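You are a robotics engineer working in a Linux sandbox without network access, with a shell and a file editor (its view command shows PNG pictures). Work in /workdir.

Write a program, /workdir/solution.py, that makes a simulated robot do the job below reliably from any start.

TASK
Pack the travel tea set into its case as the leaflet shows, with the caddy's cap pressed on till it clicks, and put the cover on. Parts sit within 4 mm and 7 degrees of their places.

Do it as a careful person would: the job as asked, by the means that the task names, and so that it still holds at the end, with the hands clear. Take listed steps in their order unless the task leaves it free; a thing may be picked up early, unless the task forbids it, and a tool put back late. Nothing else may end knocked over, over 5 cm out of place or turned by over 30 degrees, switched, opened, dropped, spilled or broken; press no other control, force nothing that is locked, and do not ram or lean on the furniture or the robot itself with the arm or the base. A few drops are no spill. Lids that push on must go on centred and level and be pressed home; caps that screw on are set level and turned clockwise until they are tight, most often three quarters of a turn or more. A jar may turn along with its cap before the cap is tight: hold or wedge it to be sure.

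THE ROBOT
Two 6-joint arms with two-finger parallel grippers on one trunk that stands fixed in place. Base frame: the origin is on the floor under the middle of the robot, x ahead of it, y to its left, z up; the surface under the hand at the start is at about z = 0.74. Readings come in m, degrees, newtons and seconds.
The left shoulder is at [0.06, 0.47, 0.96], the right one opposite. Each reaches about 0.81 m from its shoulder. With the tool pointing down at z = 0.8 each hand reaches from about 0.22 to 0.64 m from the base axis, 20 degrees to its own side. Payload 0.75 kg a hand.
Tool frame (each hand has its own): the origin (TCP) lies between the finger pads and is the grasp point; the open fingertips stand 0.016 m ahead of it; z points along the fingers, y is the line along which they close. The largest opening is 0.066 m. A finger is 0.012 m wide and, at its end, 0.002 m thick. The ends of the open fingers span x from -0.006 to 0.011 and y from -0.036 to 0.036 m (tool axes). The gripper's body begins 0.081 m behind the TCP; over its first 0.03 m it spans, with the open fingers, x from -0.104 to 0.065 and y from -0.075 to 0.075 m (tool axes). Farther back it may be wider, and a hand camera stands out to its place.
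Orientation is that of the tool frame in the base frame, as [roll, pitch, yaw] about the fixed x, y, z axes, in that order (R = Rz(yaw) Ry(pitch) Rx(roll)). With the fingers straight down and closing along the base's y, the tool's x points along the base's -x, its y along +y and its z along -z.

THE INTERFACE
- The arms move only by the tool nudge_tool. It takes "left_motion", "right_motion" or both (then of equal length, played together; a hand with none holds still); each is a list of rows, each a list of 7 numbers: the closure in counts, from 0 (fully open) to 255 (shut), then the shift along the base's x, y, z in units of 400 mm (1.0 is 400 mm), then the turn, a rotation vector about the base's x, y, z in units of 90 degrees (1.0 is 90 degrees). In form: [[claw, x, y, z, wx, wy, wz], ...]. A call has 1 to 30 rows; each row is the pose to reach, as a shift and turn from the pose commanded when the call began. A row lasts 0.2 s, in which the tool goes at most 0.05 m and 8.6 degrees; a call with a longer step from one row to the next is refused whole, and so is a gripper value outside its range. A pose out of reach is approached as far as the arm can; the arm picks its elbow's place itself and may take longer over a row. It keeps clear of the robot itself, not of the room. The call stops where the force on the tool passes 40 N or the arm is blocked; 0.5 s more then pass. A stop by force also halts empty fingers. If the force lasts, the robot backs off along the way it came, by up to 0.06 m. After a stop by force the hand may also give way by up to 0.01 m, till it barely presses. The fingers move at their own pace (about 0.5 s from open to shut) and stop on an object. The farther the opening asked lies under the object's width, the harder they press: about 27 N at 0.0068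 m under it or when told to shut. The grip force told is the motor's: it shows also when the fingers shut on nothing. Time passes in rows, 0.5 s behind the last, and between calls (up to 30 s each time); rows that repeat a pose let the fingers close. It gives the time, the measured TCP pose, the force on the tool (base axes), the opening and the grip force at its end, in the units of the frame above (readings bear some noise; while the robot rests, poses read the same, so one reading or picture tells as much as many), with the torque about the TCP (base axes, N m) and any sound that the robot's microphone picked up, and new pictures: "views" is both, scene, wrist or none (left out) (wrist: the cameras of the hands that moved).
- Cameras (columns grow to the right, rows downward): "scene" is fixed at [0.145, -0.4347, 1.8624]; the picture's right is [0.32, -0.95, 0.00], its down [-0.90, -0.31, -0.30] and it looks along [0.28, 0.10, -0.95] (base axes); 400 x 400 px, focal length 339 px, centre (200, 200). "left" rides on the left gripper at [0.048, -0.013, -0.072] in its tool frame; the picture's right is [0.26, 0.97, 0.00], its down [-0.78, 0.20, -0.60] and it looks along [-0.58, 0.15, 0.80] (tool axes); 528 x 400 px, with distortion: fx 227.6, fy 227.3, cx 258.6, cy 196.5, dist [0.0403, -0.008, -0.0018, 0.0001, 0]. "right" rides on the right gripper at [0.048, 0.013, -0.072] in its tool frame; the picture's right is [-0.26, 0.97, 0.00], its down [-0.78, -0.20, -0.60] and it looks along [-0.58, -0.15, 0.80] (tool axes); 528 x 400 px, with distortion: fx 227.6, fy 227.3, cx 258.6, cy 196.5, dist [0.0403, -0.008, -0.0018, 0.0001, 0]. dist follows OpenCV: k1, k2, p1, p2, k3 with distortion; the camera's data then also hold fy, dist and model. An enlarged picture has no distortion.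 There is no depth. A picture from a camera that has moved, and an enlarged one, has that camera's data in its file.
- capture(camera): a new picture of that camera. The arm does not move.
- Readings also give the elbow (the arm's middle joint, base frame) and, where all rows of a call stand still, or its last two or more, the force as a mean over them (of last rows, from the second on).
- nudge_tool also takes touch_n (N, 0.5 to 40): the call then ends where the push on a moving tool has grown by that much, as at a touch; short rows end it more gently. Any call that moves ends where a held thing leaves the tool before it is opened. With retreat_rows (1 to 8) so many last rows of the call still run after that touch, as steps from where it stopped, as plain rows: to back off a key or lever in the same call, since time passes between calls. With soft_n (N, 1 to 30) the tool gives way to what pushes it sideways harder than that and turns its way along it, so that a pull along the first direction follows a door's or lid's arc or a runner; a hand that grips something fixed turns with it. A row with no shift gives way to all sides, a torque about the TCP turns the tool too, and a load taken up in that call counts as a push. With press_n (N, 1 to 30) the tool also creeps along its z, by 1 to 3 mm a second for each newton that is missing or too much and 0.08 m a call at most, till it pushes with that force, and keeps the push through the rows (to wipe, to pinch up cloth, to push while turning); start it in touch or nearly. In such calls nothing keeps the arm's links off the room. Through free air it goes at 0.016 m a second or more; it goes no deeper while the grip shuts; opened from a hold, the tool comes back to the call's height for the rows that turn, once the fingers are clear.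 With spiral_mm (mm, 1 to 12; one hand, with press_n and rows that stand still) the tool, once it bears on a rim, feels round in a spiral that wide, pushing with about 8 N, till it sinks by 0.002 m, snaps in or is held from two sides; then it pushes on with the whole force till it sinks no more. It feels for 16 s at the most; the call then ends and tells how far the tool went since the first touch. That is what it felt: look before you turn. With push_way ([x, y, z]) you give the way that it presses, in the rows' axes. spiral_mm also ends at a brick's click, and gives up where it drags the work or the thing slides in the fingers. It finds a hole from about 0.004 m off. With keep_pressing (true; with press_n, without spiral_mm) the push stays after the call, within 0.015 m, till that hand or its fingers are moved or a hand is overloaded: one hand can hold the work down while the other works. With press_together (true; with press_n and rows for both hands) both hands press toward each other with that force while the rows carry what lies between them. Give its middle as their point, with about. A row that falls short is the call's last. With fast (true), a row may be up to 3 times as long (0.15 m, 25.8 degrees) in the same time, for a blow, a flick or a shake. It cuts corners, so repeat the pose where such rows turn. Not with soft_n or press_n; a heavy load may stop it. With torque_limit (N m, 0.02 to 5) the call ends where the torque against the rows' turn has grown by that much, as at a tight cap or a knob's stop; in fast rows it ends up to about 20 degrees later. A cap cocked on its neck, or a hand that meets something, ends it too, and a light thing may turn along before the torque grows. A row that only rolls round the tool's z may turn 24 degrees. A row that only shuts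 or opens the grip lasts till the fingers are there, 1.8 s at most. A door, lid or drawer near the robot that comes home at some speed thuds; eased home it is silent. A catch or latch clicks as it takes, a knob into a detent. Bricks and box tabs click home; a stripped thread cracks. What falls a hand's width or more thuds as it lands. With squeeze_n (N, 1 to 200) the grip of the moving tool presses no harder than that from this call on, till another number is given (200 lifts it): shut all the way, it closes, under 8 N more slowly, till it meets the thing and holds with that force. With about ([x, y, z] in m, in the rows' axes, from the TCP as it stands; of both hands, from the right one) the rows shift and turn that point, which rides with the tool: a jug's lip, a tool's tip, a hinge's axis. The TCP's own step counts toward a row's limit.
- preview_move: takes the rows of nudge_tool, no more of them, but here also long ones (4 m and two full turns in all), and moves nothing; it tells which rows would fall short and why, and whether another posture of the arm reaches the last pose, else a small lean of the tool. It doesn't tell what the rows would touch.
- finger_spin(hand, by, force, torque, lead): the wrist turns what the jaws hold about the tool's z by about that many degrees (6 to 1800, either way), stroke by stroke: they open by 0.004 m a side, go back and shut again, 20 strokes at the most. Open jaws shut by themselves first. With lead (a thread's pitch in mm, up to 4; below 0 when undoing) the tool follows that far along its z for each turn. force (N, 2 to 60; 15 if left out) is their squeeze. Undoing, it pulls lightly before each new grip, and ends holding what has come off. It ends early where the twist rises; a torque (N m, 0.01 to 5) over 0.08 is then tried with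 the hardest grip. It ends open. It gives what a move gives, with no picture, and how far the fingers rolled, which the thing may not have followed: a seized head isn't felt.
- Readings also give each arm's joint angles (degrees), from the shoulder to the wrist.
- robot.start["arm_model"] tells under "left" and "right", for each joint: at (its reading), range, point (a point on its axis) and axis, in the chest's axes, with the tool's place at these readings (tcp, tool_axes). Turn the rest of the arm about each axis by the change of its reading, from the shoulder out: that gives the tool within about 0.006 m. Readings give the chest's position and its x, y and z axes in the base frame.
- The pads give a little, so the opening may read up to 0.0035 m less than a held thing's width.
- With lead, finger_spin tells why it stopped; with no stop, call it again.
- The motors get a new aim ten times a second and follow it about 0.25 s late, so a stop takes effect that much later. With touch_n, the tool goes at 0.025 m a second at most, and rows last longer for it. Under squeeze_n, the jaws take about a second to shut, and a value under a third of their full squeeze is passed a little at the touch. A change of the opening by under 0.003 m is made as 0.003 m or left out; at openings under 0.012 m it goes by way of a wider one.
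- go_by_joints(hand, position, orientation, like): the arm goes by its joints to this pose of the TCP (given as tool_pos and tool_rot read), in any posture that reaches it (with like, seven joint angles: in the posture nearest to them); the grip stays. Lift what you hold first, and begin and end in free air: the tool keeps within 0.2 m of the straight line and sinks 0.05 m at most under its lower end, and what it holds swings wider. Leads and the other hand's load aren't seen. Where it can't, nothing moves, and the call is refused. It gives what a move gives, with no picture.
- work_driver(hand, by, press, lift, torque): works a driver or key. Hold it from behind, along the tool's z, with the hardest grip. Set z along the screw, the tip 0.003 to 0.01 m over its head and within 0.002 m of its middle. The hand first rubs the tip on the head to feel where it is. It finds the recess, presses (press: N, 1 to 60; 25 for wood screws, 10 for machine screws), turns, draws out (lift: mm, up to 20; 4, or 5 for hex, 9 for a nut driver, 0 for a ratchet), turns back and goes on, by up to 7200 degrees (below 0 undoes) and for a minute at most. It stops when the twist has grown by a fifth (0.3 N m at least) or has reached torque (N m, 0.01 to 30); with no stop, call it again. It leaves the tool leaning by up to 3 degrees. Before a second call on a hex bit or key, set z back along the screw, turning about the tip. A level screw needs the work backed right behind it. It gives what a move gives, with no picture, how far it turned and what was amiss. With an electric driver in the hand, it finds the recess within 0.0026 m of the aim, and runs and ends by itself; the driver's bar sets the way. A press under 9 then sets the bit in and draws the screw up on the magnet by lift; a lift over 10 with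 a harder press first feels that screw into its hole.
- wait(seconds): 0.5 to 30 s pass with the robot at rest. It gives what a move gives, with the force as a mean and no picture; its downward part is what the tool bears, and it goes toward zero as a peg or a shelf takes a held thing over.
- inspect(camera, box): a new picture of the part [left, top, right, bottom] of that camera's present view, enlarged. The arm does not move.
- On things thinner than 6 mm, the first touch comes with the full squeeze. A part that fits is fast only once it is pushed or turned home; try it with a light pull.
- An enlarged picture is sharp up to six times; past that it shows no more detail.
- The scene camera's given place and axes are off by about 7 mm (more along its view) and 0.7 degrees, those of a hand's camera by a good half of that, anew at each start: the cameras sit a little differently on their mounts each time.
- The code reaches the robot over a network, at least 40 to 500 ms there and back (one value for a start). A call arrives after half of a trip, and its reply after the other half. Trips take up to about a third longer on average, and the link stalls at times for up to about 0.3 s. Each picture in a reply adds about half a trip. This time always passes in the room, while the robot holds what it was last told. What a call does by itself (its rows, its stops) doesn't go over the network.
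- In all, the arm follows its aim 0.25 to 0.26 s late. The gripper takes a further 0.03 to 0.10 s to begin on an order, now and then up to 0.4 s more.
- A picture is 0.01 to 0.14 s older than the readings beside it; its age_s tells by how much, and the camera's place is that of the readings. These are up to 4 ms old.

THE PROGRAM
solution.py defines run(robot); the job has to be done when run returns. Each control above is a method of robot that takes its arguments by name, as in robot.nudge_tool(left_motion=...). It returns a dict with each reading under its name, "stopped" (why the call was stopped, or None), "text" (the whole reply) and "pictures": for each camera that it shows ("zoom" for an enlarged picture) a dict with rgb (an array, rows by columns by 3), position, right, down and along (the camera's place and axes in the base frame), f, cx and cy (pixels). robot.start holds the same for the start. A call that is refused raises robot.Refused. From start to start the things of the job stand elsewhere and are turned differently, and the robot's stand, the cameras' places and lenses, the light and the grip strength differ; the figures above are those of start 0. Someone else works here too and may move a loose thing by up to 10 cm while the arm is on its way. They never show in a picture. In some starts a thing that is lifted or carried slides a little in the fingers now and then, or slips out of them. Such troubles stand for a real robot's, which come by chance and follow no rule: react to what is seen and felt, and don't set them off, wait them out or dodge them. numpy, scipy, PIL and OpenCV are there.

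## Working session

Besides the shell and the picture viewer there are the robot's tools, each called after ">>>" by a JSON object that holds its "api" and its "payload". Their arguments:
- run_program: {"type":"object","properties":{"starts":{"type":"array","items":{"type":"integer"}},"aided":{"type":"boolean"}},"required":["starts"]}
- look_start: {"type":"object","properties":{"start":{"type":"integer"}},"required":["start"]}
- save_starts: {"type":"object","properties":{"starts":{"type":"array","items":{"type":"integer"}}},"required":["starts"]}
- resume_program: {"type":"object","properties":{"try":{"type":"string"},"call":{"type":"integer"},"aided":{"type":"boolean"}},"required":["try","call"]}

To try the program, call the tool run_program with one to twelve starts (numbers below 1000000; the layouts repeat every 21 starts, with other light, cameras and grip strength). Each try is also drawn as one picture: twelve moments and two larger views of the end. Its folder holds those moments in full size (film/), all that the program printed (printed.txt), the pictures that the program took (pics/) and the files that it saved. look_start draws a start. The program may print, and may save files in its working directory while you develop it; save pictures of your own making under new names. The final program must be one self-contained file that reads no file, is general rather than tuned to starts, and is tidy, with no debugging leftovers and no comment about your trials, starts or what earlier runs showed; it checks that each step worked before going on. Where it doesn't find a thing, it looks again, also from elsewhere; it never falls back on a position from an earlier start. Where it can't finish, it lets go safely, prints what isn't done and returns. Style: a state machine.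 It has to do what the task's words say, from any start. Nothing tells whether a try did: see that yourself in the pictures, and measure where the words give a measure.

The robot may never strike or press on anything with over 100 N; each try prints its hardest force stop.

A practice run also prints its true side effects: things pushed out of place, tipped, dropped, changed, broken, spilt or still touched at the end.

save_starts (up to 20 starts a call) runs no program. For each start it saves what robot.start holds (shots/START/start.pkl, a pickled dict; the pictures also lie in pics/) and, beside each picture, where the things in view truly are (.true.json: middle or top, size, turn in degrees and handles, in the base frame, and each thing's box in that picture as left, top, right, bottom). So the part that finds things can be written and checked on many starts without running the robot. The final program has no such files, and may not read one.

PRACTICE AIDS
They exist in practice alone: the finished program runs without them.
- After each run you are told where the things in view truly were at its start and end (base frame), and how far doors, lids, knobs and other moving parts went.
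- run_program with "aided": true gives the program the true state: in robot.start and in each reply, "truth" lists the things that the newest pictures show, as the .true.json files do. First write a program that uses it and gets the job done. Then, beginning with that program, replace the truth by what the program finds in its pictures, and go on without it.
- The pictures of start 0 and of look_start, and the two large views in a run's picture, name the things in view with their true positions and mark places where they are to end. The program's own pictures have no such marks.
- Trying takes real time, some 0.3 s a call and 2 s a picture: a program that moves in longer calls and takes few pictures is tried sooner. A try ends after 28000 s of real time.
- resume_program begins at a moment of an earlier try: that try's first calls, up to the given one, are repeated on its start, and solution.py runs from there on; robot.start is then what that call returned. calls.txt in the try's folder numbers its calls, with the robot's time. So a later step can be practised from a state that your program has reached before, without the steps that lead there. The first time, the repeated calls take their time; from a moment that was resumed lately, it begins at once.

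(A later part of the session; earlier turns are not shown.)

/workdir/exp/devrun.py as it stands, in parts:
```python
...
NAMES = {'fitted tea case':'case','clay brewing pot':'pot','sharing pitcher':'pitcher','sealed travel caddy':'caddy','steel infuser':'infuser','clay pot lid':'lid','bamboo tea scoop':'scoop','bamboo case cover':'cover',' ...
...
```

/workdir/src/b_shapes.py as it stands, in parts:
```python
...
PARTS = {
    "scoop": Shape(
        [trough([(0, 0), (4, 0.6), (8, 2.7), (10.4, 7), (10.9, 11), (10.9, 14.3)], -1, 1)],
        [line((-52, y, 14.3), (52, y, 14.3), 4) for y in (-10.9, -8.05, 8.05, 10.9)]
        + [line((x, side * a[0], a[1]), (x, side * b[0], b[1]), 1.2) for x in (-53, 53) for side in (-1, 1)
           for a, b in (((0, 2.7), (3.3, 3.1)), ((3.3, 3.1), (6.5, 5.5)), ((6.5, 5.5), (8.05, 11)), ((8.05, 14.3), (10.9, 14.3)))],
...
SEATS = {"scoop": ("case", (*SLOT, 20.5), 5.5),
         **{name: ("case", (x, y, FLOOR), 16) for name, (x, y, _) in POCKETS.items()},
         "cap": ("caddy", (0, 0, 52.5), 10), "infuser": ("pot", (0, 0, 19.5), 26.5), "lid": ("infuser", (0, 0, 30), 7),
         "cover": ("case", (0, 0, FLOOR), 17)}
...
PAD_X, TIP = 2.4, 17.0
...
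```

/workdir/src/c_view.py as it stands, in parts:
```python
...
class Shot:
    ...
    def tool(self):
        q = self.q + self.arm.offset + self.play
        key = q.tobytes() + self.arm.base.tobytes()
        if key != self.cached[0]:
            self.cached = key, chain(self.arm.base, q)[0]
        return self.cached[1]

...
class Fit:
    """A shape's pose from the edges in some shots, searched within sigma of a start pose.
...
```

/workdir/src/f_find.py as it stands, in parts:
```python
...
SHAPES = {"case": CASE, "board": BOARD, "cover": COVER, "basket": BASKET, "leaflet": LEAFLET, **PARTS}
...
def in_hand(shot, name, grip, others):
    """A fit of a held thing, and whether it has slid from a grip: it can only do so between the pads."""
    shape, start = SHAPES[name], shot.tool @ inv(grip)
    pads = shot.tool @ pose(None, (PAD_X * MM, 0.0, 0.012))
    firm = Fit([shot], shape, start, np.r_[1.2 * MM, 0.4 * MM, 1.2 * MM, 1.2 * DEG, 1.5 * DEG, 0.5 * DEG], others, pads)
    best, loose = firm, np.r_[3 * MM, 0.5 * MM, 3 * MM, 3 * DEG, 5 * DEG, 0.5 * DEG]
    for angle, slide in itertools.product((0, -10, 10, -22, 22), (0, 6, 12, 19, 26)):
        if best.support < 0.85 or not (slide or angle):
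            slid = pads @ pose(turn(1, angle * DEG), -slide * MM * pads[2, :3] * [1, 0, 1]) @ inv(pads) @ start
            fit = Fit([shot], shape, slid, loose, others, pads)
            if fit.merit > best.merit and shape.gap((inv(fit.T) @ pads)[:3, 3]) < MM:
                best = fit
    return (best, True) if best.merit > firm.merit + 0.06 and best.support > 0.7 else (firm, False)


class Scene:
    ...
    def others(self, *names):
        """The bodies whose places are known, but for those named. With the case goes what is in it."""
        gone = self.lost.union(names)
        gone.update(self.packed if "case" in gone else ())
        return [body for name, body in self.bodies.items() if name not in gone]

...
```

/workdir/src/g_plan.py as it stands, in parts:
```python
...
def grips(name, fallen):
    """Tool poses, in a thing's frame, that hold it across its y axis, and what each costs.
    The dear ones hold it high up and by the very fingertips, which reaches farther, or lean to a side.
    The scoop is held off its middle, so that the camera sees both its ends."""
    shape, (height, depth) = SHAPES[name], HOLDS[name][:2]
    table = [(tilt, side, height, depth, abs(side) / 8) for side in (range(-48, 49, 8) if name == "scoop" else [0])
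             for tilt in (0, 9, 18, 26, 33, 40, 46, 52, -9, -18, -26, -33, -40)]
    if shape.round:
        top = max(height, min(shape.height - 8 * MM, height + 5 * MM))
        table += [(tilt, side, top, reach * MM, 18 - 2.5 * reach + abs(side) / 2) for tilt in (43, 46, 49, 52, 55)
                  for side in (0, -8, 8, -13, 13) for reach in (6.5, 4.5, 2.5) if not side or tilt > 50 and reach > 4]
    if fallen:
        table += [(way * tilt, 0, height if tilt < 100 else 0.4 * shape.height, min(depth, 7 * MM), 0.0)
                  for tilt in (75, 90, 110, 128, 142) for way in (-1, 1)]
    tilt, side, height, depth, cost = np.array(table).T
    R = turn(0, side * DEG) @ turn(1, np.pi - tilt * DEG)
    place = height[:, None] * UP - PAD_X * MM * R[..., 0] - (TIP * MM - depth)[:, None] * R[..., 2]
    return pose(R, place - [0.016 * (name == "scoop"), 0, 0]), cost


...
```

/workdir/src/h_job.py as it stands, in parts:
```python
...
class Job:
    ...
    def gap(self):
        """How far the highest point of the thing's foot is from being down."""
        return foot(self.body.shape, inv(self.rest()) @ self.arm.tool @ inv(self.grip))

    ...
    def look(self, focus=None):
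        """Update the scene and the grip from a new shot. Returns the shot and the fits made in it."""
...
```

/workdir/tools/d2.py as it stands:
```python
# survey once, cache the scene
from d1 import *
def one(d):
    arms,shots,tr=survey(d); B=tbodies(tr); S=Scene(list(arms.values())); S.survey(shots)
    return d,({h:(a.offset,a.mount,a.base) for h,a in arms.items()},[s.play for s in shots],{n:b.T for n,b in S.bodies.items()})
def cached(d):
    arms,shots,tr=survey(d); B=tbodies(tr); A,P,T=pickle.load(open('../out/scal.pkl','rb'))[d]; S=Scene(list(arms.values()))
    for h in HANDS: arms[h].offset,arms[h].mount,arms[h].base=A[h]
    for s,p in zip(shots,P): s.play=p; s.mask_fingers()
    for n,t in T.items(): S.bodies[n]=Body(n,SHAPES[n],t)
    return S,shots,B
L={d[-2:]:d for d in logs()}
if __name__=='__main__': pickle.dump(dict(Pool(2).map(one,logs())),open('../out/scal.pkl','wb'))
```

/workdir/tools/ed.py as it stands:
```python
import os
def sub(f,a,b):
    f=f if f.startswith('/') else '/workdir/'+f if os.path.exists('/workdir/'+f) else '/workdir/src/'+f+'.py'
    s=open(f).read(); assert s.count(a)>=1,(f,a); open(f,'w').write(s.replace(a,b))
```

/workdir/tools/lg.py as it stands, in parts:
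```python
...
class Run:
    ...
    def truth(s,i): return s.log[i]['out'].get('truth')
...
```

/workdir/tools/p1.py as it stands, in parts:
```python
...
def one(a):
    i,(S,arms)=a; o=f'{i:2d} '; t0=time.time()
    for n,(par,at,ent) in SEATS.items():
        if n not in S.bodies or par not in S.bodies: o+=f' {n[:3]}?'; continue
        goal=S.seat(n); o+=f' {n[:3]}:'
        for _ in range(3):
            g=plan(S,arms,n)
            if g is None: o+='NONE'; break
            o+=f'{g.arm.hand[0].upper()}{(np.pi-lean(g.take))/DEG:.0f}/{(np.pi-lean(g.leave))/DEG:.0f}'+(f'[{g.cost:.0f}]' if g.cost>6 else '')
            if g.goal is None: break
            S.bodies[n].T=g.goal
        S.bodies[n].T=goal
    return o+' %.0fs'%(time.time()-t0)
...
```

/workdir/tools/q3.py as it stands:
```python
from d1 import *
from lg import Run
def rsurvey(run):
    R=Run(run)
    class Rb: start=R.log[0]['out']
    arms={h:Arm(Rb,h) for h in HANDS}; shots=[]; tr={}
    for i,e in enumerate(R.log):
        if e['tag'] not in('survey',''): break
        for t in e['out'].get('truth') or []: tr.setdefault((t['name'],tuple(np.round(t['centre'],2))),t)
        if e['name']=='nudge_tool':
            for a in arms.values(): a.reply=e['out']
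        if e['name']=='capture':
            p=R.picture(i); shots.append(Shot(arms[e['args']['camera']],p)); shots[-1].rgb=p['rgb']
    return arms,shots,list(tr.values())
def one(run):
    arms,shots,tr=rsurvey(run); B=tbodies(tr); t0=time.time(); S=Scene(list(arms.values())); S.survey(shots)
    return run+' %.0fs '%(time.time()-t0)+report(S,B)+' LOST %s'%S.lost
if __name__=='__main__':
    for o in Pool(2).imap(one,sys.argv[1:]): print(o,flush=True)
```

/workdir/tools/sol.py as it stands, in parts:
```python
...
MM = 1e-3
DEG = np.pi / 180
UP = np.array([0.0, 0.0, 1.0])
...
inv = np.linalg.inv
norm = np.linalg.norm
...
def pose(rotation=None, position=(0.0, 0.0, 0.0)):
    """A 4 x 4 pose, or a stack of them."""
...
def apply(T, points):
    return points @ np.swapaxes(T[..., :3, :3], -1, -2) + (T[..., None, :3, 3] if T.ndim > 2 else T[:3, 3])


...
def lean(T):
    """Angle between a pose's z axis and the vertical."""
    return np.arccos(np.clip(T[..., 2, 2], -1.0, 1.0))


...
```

```bash
cd /workdir/runs; awk '/== black cup right/{c++} c==1' 024_start3/trace.txt | head -34 | cut -c1-200; echo; awk '/== green cup right/{c++} c==1' 024_start18/trace.txt | head -5 | cut -c1-200; echo;  awk '/== pitcher right/{c++} c==1' 024_start6/trace.txt | head -4 | cut -c1-200;  echo; awk '/== lid/{c++} c>=1' 024_start6/trace.txt | head -5 | cut -c1-200; echo; awk '/== pitcher/{c++} c>=1' 024_start1/trace.txt | head -5 | cut -c1-200; echo;  awk '/== cover/{c++} c>=1' 024_start20/trace.txt | head -6 | cut -c1-200; echo; awk '/== cover/{c++} c>=1' 024_start6/trace.txt | grep -v miss| cut -c1-200
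```

```text
== black cup right cost 0.0 tilt 0/0 seat t=443 cpu=58 wall=627
   look 241: 2 seen | black cup 1.00 [-0.9  3.7 -0.1] tilt 0/0 
   look 243: 2 seen | black cup 0.98 [-0.8  3.6  0.1] tilt 0/0 
246 carry black cup w=45.2 f=[-2.5 -3.3  4.9]
   look 248: 2 seen  | held 0.88 [ 0.5  4.1 -2.4] tilt 1/0 grip [ 1.5  0.3 -2.1  0.3  0.6 -0.1]
249 line_up black cup w=45.2 f=[-18.1  -4.6  -1.2]
   look 250: 1 seen | case UNSEEN [29.7  1.5 -0.8] tilt 0/0 yaw 4.9 | held 0.95 [1.3 3.7 0.2] tilt 1/1 grip [ 0.8 -0.2  0.7 -0.5  1.  -0.1]
250 retry black cup w=45.2 f=[-18.1  -4.6  -1.2]
250 carry black cup w=45.2 f=[-18.1  -4.6  -1.2]
   look 251: 1 seen LOST {'case'}  | held 0.95 [1.3 3.7 0.2] tilt 1/1 grip [ 0.   0.  -0.   0.1 -0.   0. ]
252 line_up black cup w=45.2 f=[ 9.  14.4 -2.2]
   look 253: 2 seen LOST {'case'}  | held 0.86 [ 0.3  4.  -2. ] tilt 1/1 grip [ 0.8  0.5 -2.9  0.9 -0.3  0. ]
   look 255: 2 seen LOST {'case'}  | held 0.90 [0.6 3.9 0.6] tilt 0/1 grip [ 0.   0.2 -0.2  0.5  0.5  0. ]
255 set_down black cup w=45.2 f=[ 0.6 -2.7  3.3]
      256 miss [-0.5  0.3 -0.3] f [ -7.1 -11.7   1.7] gap 5.8
      257 miss [-0.   0.5  1.9] f [-2.7 -3.2  5. ] gap 0.5
257 release black cup w=45.2 f=[-2.7 -3.2  5. ]
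   look 261: 2 seen LOST {'case'} | black cup 1.00 [-1.3  3.8 -0.3] tilt 0/0 
261 search case w=58.1 f=[ 0.8  1.3 -6.2]
   look 266: 0 seen LOST {'case'}  
   look 268: 0 seen LOST {'case'}  
   look 270: 0 seen LOST {'case'}  

== green cup right cost 0.2 tilt 9/9 seat t=205 cpu=46 wall=367
   look 101: 6 seen | green cup 0.97 [ 1.8  1.4 -0.2] tilt 0/0 
   look 103: 5 seen LOST {'green cup'} | green cup UNSEEN [-17.4  91.6  -0.2] tilt 0/0 

== pitcher right cost 0.2 tilt 9/9 seat t=622 cpu=67 wall=741
   look 294: 2 seen LOST {'pitcher'} | pitcher UNSEEN [-0.5 84.2 -0.1] tilt 0/0 

== lid left cost 3.8 tilt 1/0 [0.325, -0.015, 0.74] t=1060 cpu=100 wall=1181
   look 513: 1 seen | lid UNSEEN [ -5.7 -20.3   0.5] tilt 1/0 
== lid left cost 3.8 tilt 0/0 [0.325, -0.015, 0.74] t=1080 cpu=101 wall=1195
   look 516: 2 seen | lid 0.83 [-4.1 -2.2  0.5] tilt 0/0 
   look 518: 2 seen | lid 0.83 [-4.8 -2.   0.4] tilt 0/0 

== pitcher left cost 3.0 tilt 0/0 [0.31, -0.015, 0.74] t=509 cpu=82 wall=685
   look 294: 3 seen | pitcher UNSEEN [13.4 29.9 -0.4] tilt 0/0 
== pitcher left cost 3.0 tilt 0/0 [0.31, -0.015, 0.74] t=528 cpu=83 wall=697
   look 297: 6 seen | pitcher 0.96 [-0.6  2.7 -0.1] tilt 0/0 
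   look 299: 4 seen | pitcher 0.98 [-0.6  2.7  0.2] tilt 0/0 

== cover right cost 0.1 tilt 0/0 seat t=1042 cpu=107 wall=1192
   look 621: 0 seen | cover UNSEEN [70.5 35.3 -0.9] tilt 0/0 yaw -0.9 
621 preview cover w=44.0 f=[-9.6  2.3 -1.2]
   look 624: 2 seen | case 0.85 [ 1.4  0.6 -0.6] tilt 0/0 yaw -0.1 
== cover right cost 0.1 tilt 0/0 seat t=1055 cpu=108 wall=1201
   look 628: 1 seen | cover 0.97 [ 0.2 -1.3 -1.1] tilt 0/0 yaw -0.1 

== cover right cost 0.1 tilt 0/0 seat t=1193 cpu=107 wall=1307
   look 578: 1 seen | cover 0.97 [-7.9 -2.3 -1.1] tilt 0/0 yaw 0.1 
   look 580: 1 seen | cover 0.98 [-8.  -2.5 -1.1] tilt 0/0 yaw 0.2 
583 carry cover w=15.6 f=[-0.5  0.9  3.3]
   TEXT 584 stopped in row 5 (right hand): the held thing left the tool; the commanded pose is now the measured one
   BLOCKED 584 ('stopped in row 5 (right hand): the held thing left the tool; the commanded pos ['step', 'carry', 'lift', 'follow', '_send']
584 recover cover w=0.0 f=[-5.1  0.8 -1.5]
585 search cover w=0.0 f=[-3.8 -0.3 -0.5]
   look 588: 0 seen LOST {'cover'}  
   look 590: 0 seen LOST {'cover'}  
   look 592: 0 seen LOST {'cover'}  
592 preview cover w=66.0 f=[-8.2  1.6 -1.2]
   look 594: 2 seen | case 0.81 [-6.3 -2.7 -0.6] tilt 0/0 yaw 0.1 
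== cover right cost 1.7 tilt 18/18 seat t=1233 cpu=107 wall=1343
   look 599: 1 seen | cover 0.95 [-7.2 -2.8 -1. ] tilt 0/0 yaw -0.2 
   look 601: 1 seen | cover 0.97 [-7.  -2.9 -1.1] tilt 0/0 yaw -0.1 
604 carry cover w=15.6 f=[0.9 0.3 6.9]
   look 606: 1 seen  | held 0.96 [-6.9 -3.4 -0.5] tilt 0/0 yaw 0.1 grip [0.6 0.  0.7 0.2 0.7 0.2]
609 line_up cover w=15.6 f=[-13.8  -8.9  -7.8]
   look 610: 1 seen | case UNSEEN [-6.3 -2.6 -0.6] tilt 0/0 yaw 0.1 | held 0.95 [-6.8 -1.6 -1.8] tilt 1/1 yaw 0.2 grip [0.7 0.1 0.6 0.1 0.6 0.2]
   look 612: 1 seen | case UNSEEN [-6.3 -2.6 -0.6] tilt 0/0 yaw 0.1 | held 0.91 [-6.2 -1.8 -1.4] tilt 0/0 yaw 0.3 grip [-0.2  0.  -1.8  0.1  0.5  0.2]
   look 614: 2 seen | case UNSEEN [-6.3 -2.6 -0.6] tilt 0/0 yaw 0.1 | held 0.90 [-5.3 -2.3 -1.6] tilt 0/0 yaw 0.0 grip [-0.2  0.  -1.8  0.1  0.5  0.2]
614 insert cover w=15.6 f=[ 1.6  0.9 -1.2]
   look 620: 2 seen  | held 0.92 [-6.4 -1.7 -1.3] tilt 0/0 yaw -0.0 grip [-0.2 -0.  -1.9 -0.4  0.6  0.4]
620 release cover w=15.6 f=[ 0.5 -1.2  1.2]
   look 624: 2 seen | cover 0.92 [-6.3 -3.1 -1. ] tilt 0/0 yaw -0.1 
624 accept cover w=27.6 f=[ 0.8  1.7 -4.8]
624 finish cover w=27.6 f=[ 0.8  1.7 -4.8]
END calls=627 t=1296 cpu=109 wall=1408 left: [] {'pitcher': 3, 'lid': 3, 'blocked': 1, ('search', 'cover'): 2}
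```

```bash
cd /workdir/tools; cat > r39.py <<'E'
from r34 import *
def one(run):
    R=Run(run); out=[]
    for k in R.snaps:
        if k[0]!='look': continue
        i=k[1]
        if R.log[i]['tag'] not in('carry','line_up','insert'): continue
        j,focus,shot=R.look(i); S=j.scene; shot.play=np.zeros(6)
        if j.grip is None: continue
        n=j.name; o=S.others(n) if n in PARTS else (); shape=SHAPES[n]; start=shot.tool@inv(j.grasped)
        fit,slid=in_hand(shot,n,j.grasped,o)
        firm=fit if not slid else Fit([shot], shape, start, np.r_[1.2 * MM, 0.4 * MM, 1.2 * MM, 1.2 * DEG, 1.5 * DEG, 0.5 * DEG], o, shot.tool @ pose(None, (PAD_X * MM, 0.0, 0.012)))
        t=[t for t in R.truth(i) or [] if NAMES.get(t['name'])==n or 'cup' in n and t['name']=='tasting cup']
        if not t: continue
        t=min(t,key=lambda t:norm(t['centre']-apply(start,shape.middle)))
        e=lambda f:(f.support,f.count,(apply(f.T,shape.middle)-t['centre'])/MM,lean(f.T)/DEG)
        out.append((run,i,R.log[i]['tag'],n,slid,t['tilt'],e(firm),e(fit)))
    return out
if __name__=='__main__':
    runs=[os.path.basename(d) for p in sys.argv[1:] for d in sorted(glob.glob(f'../runs/{p}_*'))]
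    rows=sum(Pool(2).map(one,runs,1),[]); pickle.dump(rows,open('../out/r39.pkl','wb')); print(len(rows))
    for n in SEATS: print(n,np.percentile([r[6][0] for r in rows if r[3]==n],[0,2,10,50]))
    for r in rows:
        if r[4] or abs(r[7][3]-r[5])>4 or r[7][0]<.7: print(*r[:6],'| %.2f n%d %s %.0f'%(*r[6][:2],r[6][2].round(0),r[6][3]),'| %.2f n%d %s %.0f'%(*r[7][:2],r[7][2].round(0),r[7][3]) if r[4] else '')
E
time OMP_NUM_THREADS=1 python r39.py 024
```

```text
941
scoop [0.38 0.43 0.57 0.88]
green cup [0.78 0.82 0.87 0.91]
blue cup [0.72 0.74 0.82 0.91]
white cup [0.71 0.76 0.81 0.91]
black cup [0.81 0.83 0.86 0.91]
pot [0.71 0.8  0.83 0.88]
pitcher [0.27 0.68 0.79 0.9 ]
caddy [0.75 0.78 0.81 0.88]
cap [0.8  0.8  0.83 0.87]
infuser [0.77 0.79 0.83 0.89]
lid [0.71 0.72 0.77 0.84]
cover [0.71 0.75 0.78 0.84]
024_start1 61 carry scoop False 1 | 0.63 n111 [ -5.   2. -28.] 9 
024_start1 63 line_up scoop False 9 | 0.52 n110 [ -1.   1. -31.] 2 
024_start1 64 carry scoop False 9 | 0.51 n111 [ -1.   2. -29.] 3 
024_start1 66 line_up scoop False 10 | 0.50 n108 [ -2.   3. -28.] 4 
024_start1 67 carry scoop False 10 | 0.53 n111 [ -1.   2. -32.] 2 
024_start1 69 line_up scoop False 9 | 0.50 n109 [ -2.   3. -28.] 4 
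024_start1 70 carry scoop False 9 | 0.50 n110 [ -1.   2. -30.] 1 
024_start1 72 line_up scoop False 9 | 0.46 n110 [ -2.   0. -31.] 2 
024_start1 74 line_up scoop False 9 | 0.43 n110 [ -2.   1. -30.] 3 
024_start1 420 line_up caddy False 24 | 0.82 n28 [ 5. -3.  3.] 1 
024_start1 422 line_up caddy False 24 | 0.89 n26 [ 6. -2.  3.] 1 
024_start1 424 line_up caddy True 24 | 0.81 n26 [ 5. -2.  2.] 0 | 0.82 n60 [ 1.  2. -0.] 24
024_start1 433 carry caddy False 24 | 0.91 n26 [ 5. -3.  3.] 1 
024_start1 435 line_up caddy False 25 | 0.87 n27 [ 5. -3.  2.] 0 
024_start1 437 line_up caddy False 24 | 0.87 n26 [ 5. -2.  3.] 0 
024_start1 439 line_up caddy False 24 | 0.82 n26 [ 6. -2.  2.] 0 
024_start1 447 carry caddy False 25 | 0.88 n27 [ 5. -2.  3.] 1 
024_start1 449 line_up caddy False 25 | 0.93 n26 [ 5. -2.  3.] 0 
024_start1 451 line_up caddy False 24 | 0.86 n26 [ 5. -3.  3.] 0 
024_start1 453 line_up caddy False 24 | 0.88 n26 [ 5. -1.  2.] 0 
024_start1 461 carry caddy False 25 | 0.91 n26 [ 6. -2.  3.] 1 
024_start1 463 line_up caddy False 25 | 0.89 n27 [6. 1. 3.] 1 
024_start1 465 line_up caddy False 25 | 0.89 n27 [6. 0. 3.] 0 
024_start14 79 carry scoop False 3 | 0.38 n164 [-4. -3. -7.] 42 
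024_start14 82 line_up scoop False 2 | 0.44 n164 [-3. -4. -7.] 45 
024_start14 84 line_up scoop False 2 | 0.40 n164 [-3. -4. -7.] 45 
024_start18 263 carry blue cup True 0 | 0.72 n59 [2. 1. 0.] 0 | 0.81 n60 [ 2.  2. -2.] 0
024_start20 104 carry white cup True 20 | 0.79 n42 [0. 1. 2.] 22 | 0.89 n42 [0. 3. 1.] 27
024_start20 107 line_up white cup False 8 | 0.91 n43 [0. 1. 0.] 2 
024_start20 109 line_up white cup False 6 | 0.95 n42 [1. 1. 1.] 1 
024_start20 111 line_up white cup False 5 | 0.95 n42 [-0.  1.  0.] 0 
024_start20 574 line_up lid True 2 | 0.71 n52 [ 1. -1.  1.] 2 | 0.82 n51 [ 1. -1.  0.] 1
024_start20 598 carry lid True 0 | 0.74 n53 [ 0. -0.  1.] 1 | 0.83 n51 [-0. -1. -0.] 2
024_start21 438 line_up cover True 1 | 0.71 n66 [-0. -5. -0.] 0 | 0.85 n66 [-0. -3. -1.] 1
024_start42 214 carry pitcher False 1 | 0.27 n67 [ 7. -6. 22.] 2 
024_start42 238 carry pitcher False 1 | 0.43 n62 [ 4. -2. 24.] 0 
024_start42 390 carry lid True 0 | 0.80 n51 [ 5. -4.  0.] 1 | 0.89 n50 [ 3. -5.  0.] 3
024_start63 68 insert scoop True 3 | 0.80 n127 [ 3. -5.  0.] 4 | 0.90 n128 [ 4. -1. -1.] 3
real	2m13.948s
user	4m17.232s
sys	0m1.127s
```

```bash
cd /workdir/runs; awk '/== pitcher/{c++} c>=1' 024_start42/trace.txt | awk '/== pot/{exit} {print}' | cut -c1-200; cd ../tools; python - <<'E'
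from lg import *
R=Run('024_start42')
for i in list(range(209,217))+list(range(233,242)):
    e=R.log[i]; o=e['out']
    if e['name']=='nudge_tool':
        h='left' if 'left_motion' in e['args'] else 'right'; print(i,e['tag'],h,o[h+'_tool_pos'],o[h+'_grip_width'],o[h+'_grasp_force'])
E
cat r29.py | head -30
```

```text
== pitcher left cost 5.1 tilt 18/18 [0.34, 0.0, 0.748] t=371 cpu=58 wall=559
   look 205: 5 seen | pitcher 0.94 [ 6.1 -4.4 -0.3] tilt 0/0 
   look 207: 5 seen | pitcher 0.92 [ 6.1 -3.9 -0.3] tilt 0/0 
212 carry pitcher w=51.9 f=[ 4.8 -3.7 -0.4]
   look 214: 3 seen  | held 0.93 [ 6.8 -3.1  0.3] tilt 0/1 grip [ -4.5   0.1 -21.    0.3   0.9   0.1]
   TEXT 216 stopped in row 11 (left hand): the held thing left the tool; the commanded pose is now the measured one
   BLOCKED 216 ('stopped in row 11 (left hand): the held thing left the tool; the commanded pos ['step', 'carry', 'travel', 'follow', '_send']
216 recover pitcher w=0.0 f=[-0.1  1.1 -1.1]
217 search pitcher w=0.0 f=[-1.1  1.  -0.5]
   look 220: 3 seen LOST {'pitcher'}  
   look 222: 1 seen LOST {'pitcher'}  
   look 224: 1 seen LOST {'pitcher'}  
== pitcher right cost 0.0 tilt 0/0 seat t=423 cpu=60 wall=598
   look 231: 4 seen | pitcher 0.97 [ 3.2 -2.8 -0.1] tilt 0/0 
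   look 233: 3 seen | pitcher 0.91 [ 3.2 -2.7  0. ] tilt 0/0 
236 carry pitcher w=51.9 f=[ -6.3 -12.6   2.8]
   look 238: 4 seen  | held 0.89 [ 1.6 -3.   1. ] tilt 0/1 grip [ -0.5  -0.1 -21.2   0.4   0.5   0.1]
240 line_up pitcher w=49.9 f=[14.1  2.7 -0.4]
   look 241: 3 seen | case 0.86 [-1.  -4.5 -0.5] tilt 0/0 yaw -0.2 | held 0.95 [-0.4 -5.   0.9] tilt 0/0 grip [ 0.   0.1 -0.2  0.1  0.  -0. ]
   look 243: 2 seen | case 0.83 [-1.5 -4.  -0.5] tilt 0/0 yaw -0.3 | held 0.97 [-1.9 -4.4  0.4] tilt 0/0 grip [-0.1  0.1 -0.2  0.2  0.1  0. ]
   look 245: 2 seen | case 0.83 [-1.8 -3.9 -0.5] tilt 0/0 yaw -0.4 | held 0.97 [-1.6 -4.5  0.6] tilt 0/0 grip [-0.1  0.1 -0.1  0.2  0.2  0. ]
245 insert pitcher w=49.9 f=[-0.5 -1.   2.8]
      246 miss [-0.4  0.4 -0. ] f [-1.2  0.   2.5] gap 19.5
      247 miss [-0.4  0.7  0.2] f [1.  0.9 2.5] gap 9.3
      248 miss [-0.3  0.2  2.7] f [1.6 1.5 8. ] gap 0.8
   look 249: 2 seen  | held 0.97 [-1.2 -5.   0.7] tilt 0/0 grip [-0.   0.1 -0.2  0.2 -0.1 -0. ]
249 release pitcher w=49.9 f=[1.6 1.5 8. ]
   look 253: 2 seen | pitcher 0.98 [-0.7 -4.8 -0.5] tilt 0/0 
253 accept pitcher w=64.0 f=[-0.6 -0.8 -5.6]
209 approach left [0.5811, 0.1095, 0.8168] 0.0659 0.0
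210 approach left [0.5854, 0.1059, 0.7959] 0.0659 0.0
211 approach left [0.586, 0.1052, 0.7976] 0.0659 0.2
212 grasp left [0.5862, 0.1055, 0.7979] 0.0519 30.0
213 carry left [0.5737, 0.1131, 0.8686] 0.0499 29.8
215 carry left [0.5694, 0.1163, 0.8955] 0.0499 29.5
216 carry left [0.3415, 0.0146, 0.8977] 0.0 24.2
234 approach right [0.3433, 0.0087, 0.8195] 0.0655 0.1
235 approach right [0.343, 0.0086, 0.7983] 0.0655 0.1
236 grasp right [0.3425, 0.0077, 0.7977] 0.0519 30.2
237 carry right [0.3422, 0.0067, 0.8745] 0.0499 29.7
239 carry right [0.3419, 0.006, 0.897] 0.0499 29.6
240 carry right [0.529, -0.3761, 0.9017] 0.0499 29.6
import glob,re,numpy as np
for f in sorted(glob.glob('/workdir/runs/02[03]_*/trace.txt')):
    prev=None; name=''; out=[]; n=0
    for l in open(f):
        if l.startswith('=='): name=l[3:].split(' cost')[0]; prev=None
        if re.match(r'\d+ carry',l): n+=1
        m=re.search(r'look (\d+).*held ([-\d.]+).*grip \[(.*)\]',l)
        if m:
            g=np.array(m.group(3).split(),float)
            d=g-(prev if prev is not None else 0*g); 
            if np.linalg.norm(d[:3])>4.5 or np.linalg.norm(d[3:])>5 or float(m.group(2))<0.7: out.append('%s #%d @%s s%s %s%s'%(name,n,m.group(1),m.group(2),d.round(0),'' if prev is None else '*'))
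            prev=g
    print(f.split('/')[-2],'; '.join(out))
```

```bash
cd /workdir/tools; cat > e4.py <<'E'
from ed import *
sub('f_find','shape.gap((inv(fit.T) @ pads)[:3, 3]) < MM:','shape.gap(apply(inv(fit.T) @ pads, 5 * MM * UP)) < 2 * MM:')
sub('g_plan','''    table = [(tilt, side, height, depth, abs(side) / 8) for side in (range(-48, 49, 8) if name == "scoop" else [0])
             for tilt in (0, 9, 18, 26, 33, 40, 46, 52, -9, -18, -26, -33, -40)]
''','''    tilts = (0, 9, 18, 26, 33, 40, 46, 52, -9, -18, -26, -33, -40)
    table = [(tilt, side, height, depth, abs(side) / 8)
             for side in (range(-48, 49, 8) if name == "scoop" else [0]) for tilt in tilts]
    if name in ("pot", "pitcher", "caddy"):
        table += [(tilt, 0, max(height - 9 * MM, depth + 21 * MM), depth, -0.8) for tilt in tilts[:6]]
''')
sub('g_plan','''    The dear ones hold it high up and by the very fingertips, which reaches farther, or lean to a side.
''','''    Tall things are best held low down. The dear grips hold a thing high up and by the very
    fingertips, which reaches farther, or lean to a side.
''')
E
python e4.py; sed -i "s/o+=f'{g.arm.hand\[0\].upper()}/o+=('_' if apply(g.grip,np.array([PAD_X,0,TIP])*MM)[2]<HOLDS[n][0]-HOLDS[n][1]-2*MM else '')+f'{g.arm.hand[0].upper()}/" p1.py; time python p1.py
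```

```text
 0  sco:R0/0 gre:R0/0 blu:R18/18 whi:R0/0 bla:R0/0 pot:NONE pit:L18/18_R0/0 cad:_R18/18 cap:R18/18 inf:R0/0 lid:R33/33 cov:R0/0 12s
 1  sco:R18/18 gre:L26/26 blu:L18/18R0/0 whi:R29/33 bla:L0/0R0/0 pot:L40/40 pit:_L0/0_R0/0 cad:_L18/18_R0/0 cap:L0/0R0/0 inf:R33/33 lid:L0/0R18/18 cov:R0/0 14s
 2  sco:R0/0 gre:R0/0 blu:R18/18 whi:R0/0 bla:R0/0 pot:_R26/26 pit:R52/52[10] cad:_R18/18 cap:R9/9 inf:L26/26R0/0 lid:R33/33 cov:R0/0 10s
 3  sco:L0/0R0/0 gre:R18/18 blu:L0/0R0/0 whi:R11/9 bla:L0/0R0/0 pot:L40/40[7]_R18/18 pit:_L18/18_R9/9 cad:_L40/40[6]_R9/9 cap:L9/9R9/9 inf:R33/33 lid:L0/0R18/18 cov:R9/9 15s
 4  sco:L9/9R0/0 gre:R26/26 blu:L9/9R0/0 whi:R0/0 bla:L0/0R0/0 pot:_L9/9_R18/18 pit:_L0/0_R9/9 cad:_L18/18_R0/0 cap:L0/0R0/0 inf:L18/18R18/18 lid:L0/0R18/18 cov:R0/0 18s
 5  sco:L0/0R0/0 gre:R18/18 blu:L0/0R0/0 whi:R12/52[7] bla:L0/0R9/9 pot:_L26/26 pit:L40/40 cad:_L18/18_R9/9 cap:L9/9R9/9 inf:L26/26 lid:L26/26 cov:R0/0 14s
 6  sco:L0/0R0/0 gre:L26/26 blu:L0/0R0/0 whi:R26/26 bla:L0/0R0/0 pot:L40/40 pit:_L0/0_R9/9 cad:_L26/26_R0/0 cap:L0/0R0/0 inf:R40/40 lid:L0/0R18/18 cov:R0/0 12s
 7  sco:L26/26 gre:L0/0R18/18 blu:L0/0R9/9 whi:L26/26 bla:L9/9 pot:_L0/0_R9/9 pit:_L18/18_R9/9 cad:_L26/26 cap:L26/26 inf:L18/18R9/9 lid:L0/0R9/9 cov:R0/0 10s
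 8  sco:L0/0R0/0 gre:L26/26 blu:L0/0R0/0 whi:R18/18 bla:L0/0R0/0 pot:_L9/9_R18/18 pit:_L18/18_R0/0 cad:_L26/26_R0/0 cap:L0/0R0/0 inf:L18/18R18/18 lid:L0/0R18/18 cov:R0/0 12s
 9  sco:L0/0R0/0 gre:R18/18 blu:L0/0R0/0 whi:R18/18 bla:L0/0R0/0 pot:_L9/9_R0/0 pit:_L26/26_R0/0 cad:_L33/33 cap:L0/0R0/0 inf:L0/0R0/0 lid:L0/0R0/0 cov:R0/0 16s
10  sco:L18/18[8]R18/18 gre:R9/9 blu:L0/0R0/0 whi:R1/0 bla:R18/18 pot:_L18/18_R0/0 pit:_L21/33_R0/0 cad:_R18/18 cap:R33/33 inf:L40/40[8]R0/0 lid:L0/0R9/9 cov:R0/0 8s
11  sco:L0/0R0/0 gre:R26/26 blu:L9/9R0/0 whi:R8/9 bla:L0/0R0/0 pot:_L26/26_R18/18 pit:_L12/26_R9/9 cad:_L18/18_R0/0 cap:L0/0R0/0 inf:R33/33 lid:L0/0R18/18 cov:R9/9 17s
12  sco:L18/18R0/0 gre:R18/18 blu:L0/0R0/0 whi:R11/52[7] bla:L0/0R0/0 pot:L33/33_R9/9 pit:_L0/0_R0/0 cad:_L26/26_R0/0 cap:L0/0R0/0 inf:R33/33 lid:L0/0R9/9 cov:R0/0 17s
13  sco:L0/0R0/0 gre:R33/33 blu:L0/0R0/0 whi:R26/26 bla:L0/0R0/0 pot:_L18/18_R0/0 pit:_L9/9_R0/0 cad:_L9/9_R0/0 cap:L0/0R0/0 inf:L33/33R0/0 lid:L0/0R0/0 cov:R0/0 11s
14  sco:L0/0R9/9 gre:R18/18 blu:L0/0R9/9 whi:L12/52 bla:L33/33 pot:L22/33_R9/9 pit:_L9/9_R9/9 cad:_L26/26_R9/9 cap:L0/0R0/0 inf:R26/26 lid:L0/0R9/9 cov:R0/0 15s
15  sco:L0/0R0/0 gre:L18/18 blu:L0/0R0/0 whi:R9/9 bla:L0/0R0/0 pot:_L18/18_R18/18 pit:_L0/0_R0/0 cad:_L18/18_R0/0 cap:L9/9R0/0 inf:R33/33 lid:L33/33 cov:R0/0 15s
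16  sco:NONE gre:R0/0 blu:L0/0R0/0 whi:R0/0 bla:R18/18 pot:L40/40[9]_R0/0 pit:_L18/18_R0/0 cad:_R33/33 cap:L9/9R0/0 inf:R18/18 lid:L0/0R0/0 cov:R0/0 16s
17  sco:L9/9R0/0 gre:R26/26 blu:L9/9R0/0 whi:R0/0 bla:L9/9R0/0 pot:_L0/0_R9/9 pit:_L9/9_R0/0 cad:_L33/33_R0/0 cap:L0/0R0/0 inf:R33/33 lid:L0/0R9/9 cov:R0/0 17s
18  sco:L18/18[6]R0/0 gre:R9/9 blu:L0/0R0/0 whi:R18/18 bla:L0/0R0/0 pot:L40/40 pit:_L9/9_R0/0 cad:_L26/26_R0/0 cap:L0/0R0/0 inf:R33/33 lid:L0/0R18/18 cov:R0/0 18s
19  sco:L9/9[6]R9/9 gre:R18/18 blu:L9/9R0/0 whi:R0/0 bla:L0/0R0/0 pot:_L26/26_R0/0 pit:_L0/0_R0/0 cad:_L40/40_R0/0 cap:L0/0R0/0 inf:R33/33 lid:L0/0R0/0 cov:R0/0 19s
20  sco:L18/18R0/0 gre:R18/18 blu:L9/9R0/0 whi:R0/0 bla:L0/0R0/0 pot:L40/40 pit:_L0/0_R9/9 cad:_L26/26_R0/0 cap:L0/0R0/0 inf:L9/9R18/18 lid:L0/0R18/18 cov:R0/0 16s
real	2m39.251s
user	5m2.265s
sys	0m0.711s
```

```bash
cd /workdir/tools; time OMP_NUM_THREADS=1 python q3.py 024_start0 024_start14 024_start37 024_start16 024_start1 024_start3 024_start18 024_start20 023_start5 023_start12 2>&1 | cut -c1-330
```

```text
024_start0 39s off[ 5. -3. -0.] 12 5 cas3 boa1 cov6 bas4 lea6 sco2 gre1 blu1 whi2 bla1 pot2 pit2 cad2 cap1 inf1 lid1 LOST set()
024_start14 50s off[ 1. -5. -0.] 7 4 cas3 boa2 cov7 bas5 lea7 sco2 gre1 blu2 whi4(t65-1) bla1 pot2(t19-2) pit2 cad2 cap1 inf1 lid2 LOST set()
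024_start37 42s off[ 4.  0. -0.] 10 5 cas2 boa1 cov4 bas2 lea3 sco1(t42-0) gre1 blu0 whi1 bla1 pot1 pit1 cad0 cap1 inf1 lid1 LOST set()
024_start16 43s off[ 3.  1. -0.] 14 6 cas2 boa1 cov4 bas1 lea4 sco2(t42-14) gre1 blu1 whi1 bla1 pot1 pit1 cad1 cap1 inf1 lid1 LOST set()
024_start1 43s off[-1.  3.  0.] 8 5 cas2 boa1 cov2 bas3 lea2 sco1 gre1 blu1 whi3(t64-1) bla0 pot1 pit1 cad1 cap1 inf1 lid1 LOST set()
024_start3 34s off[-1.  3. -0.] 6 5 cas1 boa1 cov3 bas2 lea4(y-2) sco1 gre1 blu1 whi2(t21-2) bla1 pot1 pit1 cad1 cap1 inf1 lid1 LOST set()
024_start18 40s off[ 3.  2. -0.] 4 13 cas2 boa1 cov3 bas3 lea3(y-2) sco1 gre1 blu1 whi1 bla1 pot1 pit1(t18-1) cad1 cap0 inf1 lid1 LOST set()
024_start20 38s off[-0. -0. -0.] 6 5 cas1 boa1 cov3 bas3 lea5 sco1 gre0 blu1 whi1(t19-0) bla1 pot1 pit1 cad1 cap1 inf1 lid1 LOST set()
023_start5 54s off[ 1.  4. -0.] 6 14 cas2 boa1 cov4 bas2 lea7 sco1 gre1 blu1 whi2(t64-1) bla1 pot1 pit1 cad0 cap1 inf1 lid1 LOST set()
023_start12 55s off[ 5. -0.  0.] 10 11 cas1 boa1 cov2 bas3 lea5 sco1 gre1 blu1 whi2(t65-2) bla1 pot1 pit1 cad0 cap1 inf1 lid1 LOST set()
real	3m44.223s
user	7m13.909s
sys	0m1.758s
```

```bash
cd /workdir && wc -l src/*.py && cat build.py
```

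```text
  156 src/a_core.py
  279 src/b_shapes.py
  254 src/c_view.py
   69 src/d_map.py
  153 src/e_arm.py
  331 src/f_find.py
  251 src/g_plan.py
  403 src/h_job.py
 1896 total
import glob,sys
def source(extra=()): return ''.join(open(f).read() for f in sorted(glob.glob('/workdir/src/*.py'))+list(extra))
if __name__=='__main__':
    # python build.py            -> the final program;   python build.py dev "stops=0, until='scoop'"  -> with the harness
    s=source()
    if len(sys.argv)>1: s+='DEVCFG = dict(%s)\n'%''.join(sys.argv[2:])+open('/workdir/exp/devrun.py').read()
    open('/workdir/solution.py','w').write(s.rstrip()+'\n'); compile(s,'solution','exec'); print(len(s.splitlines()),'lines')
```

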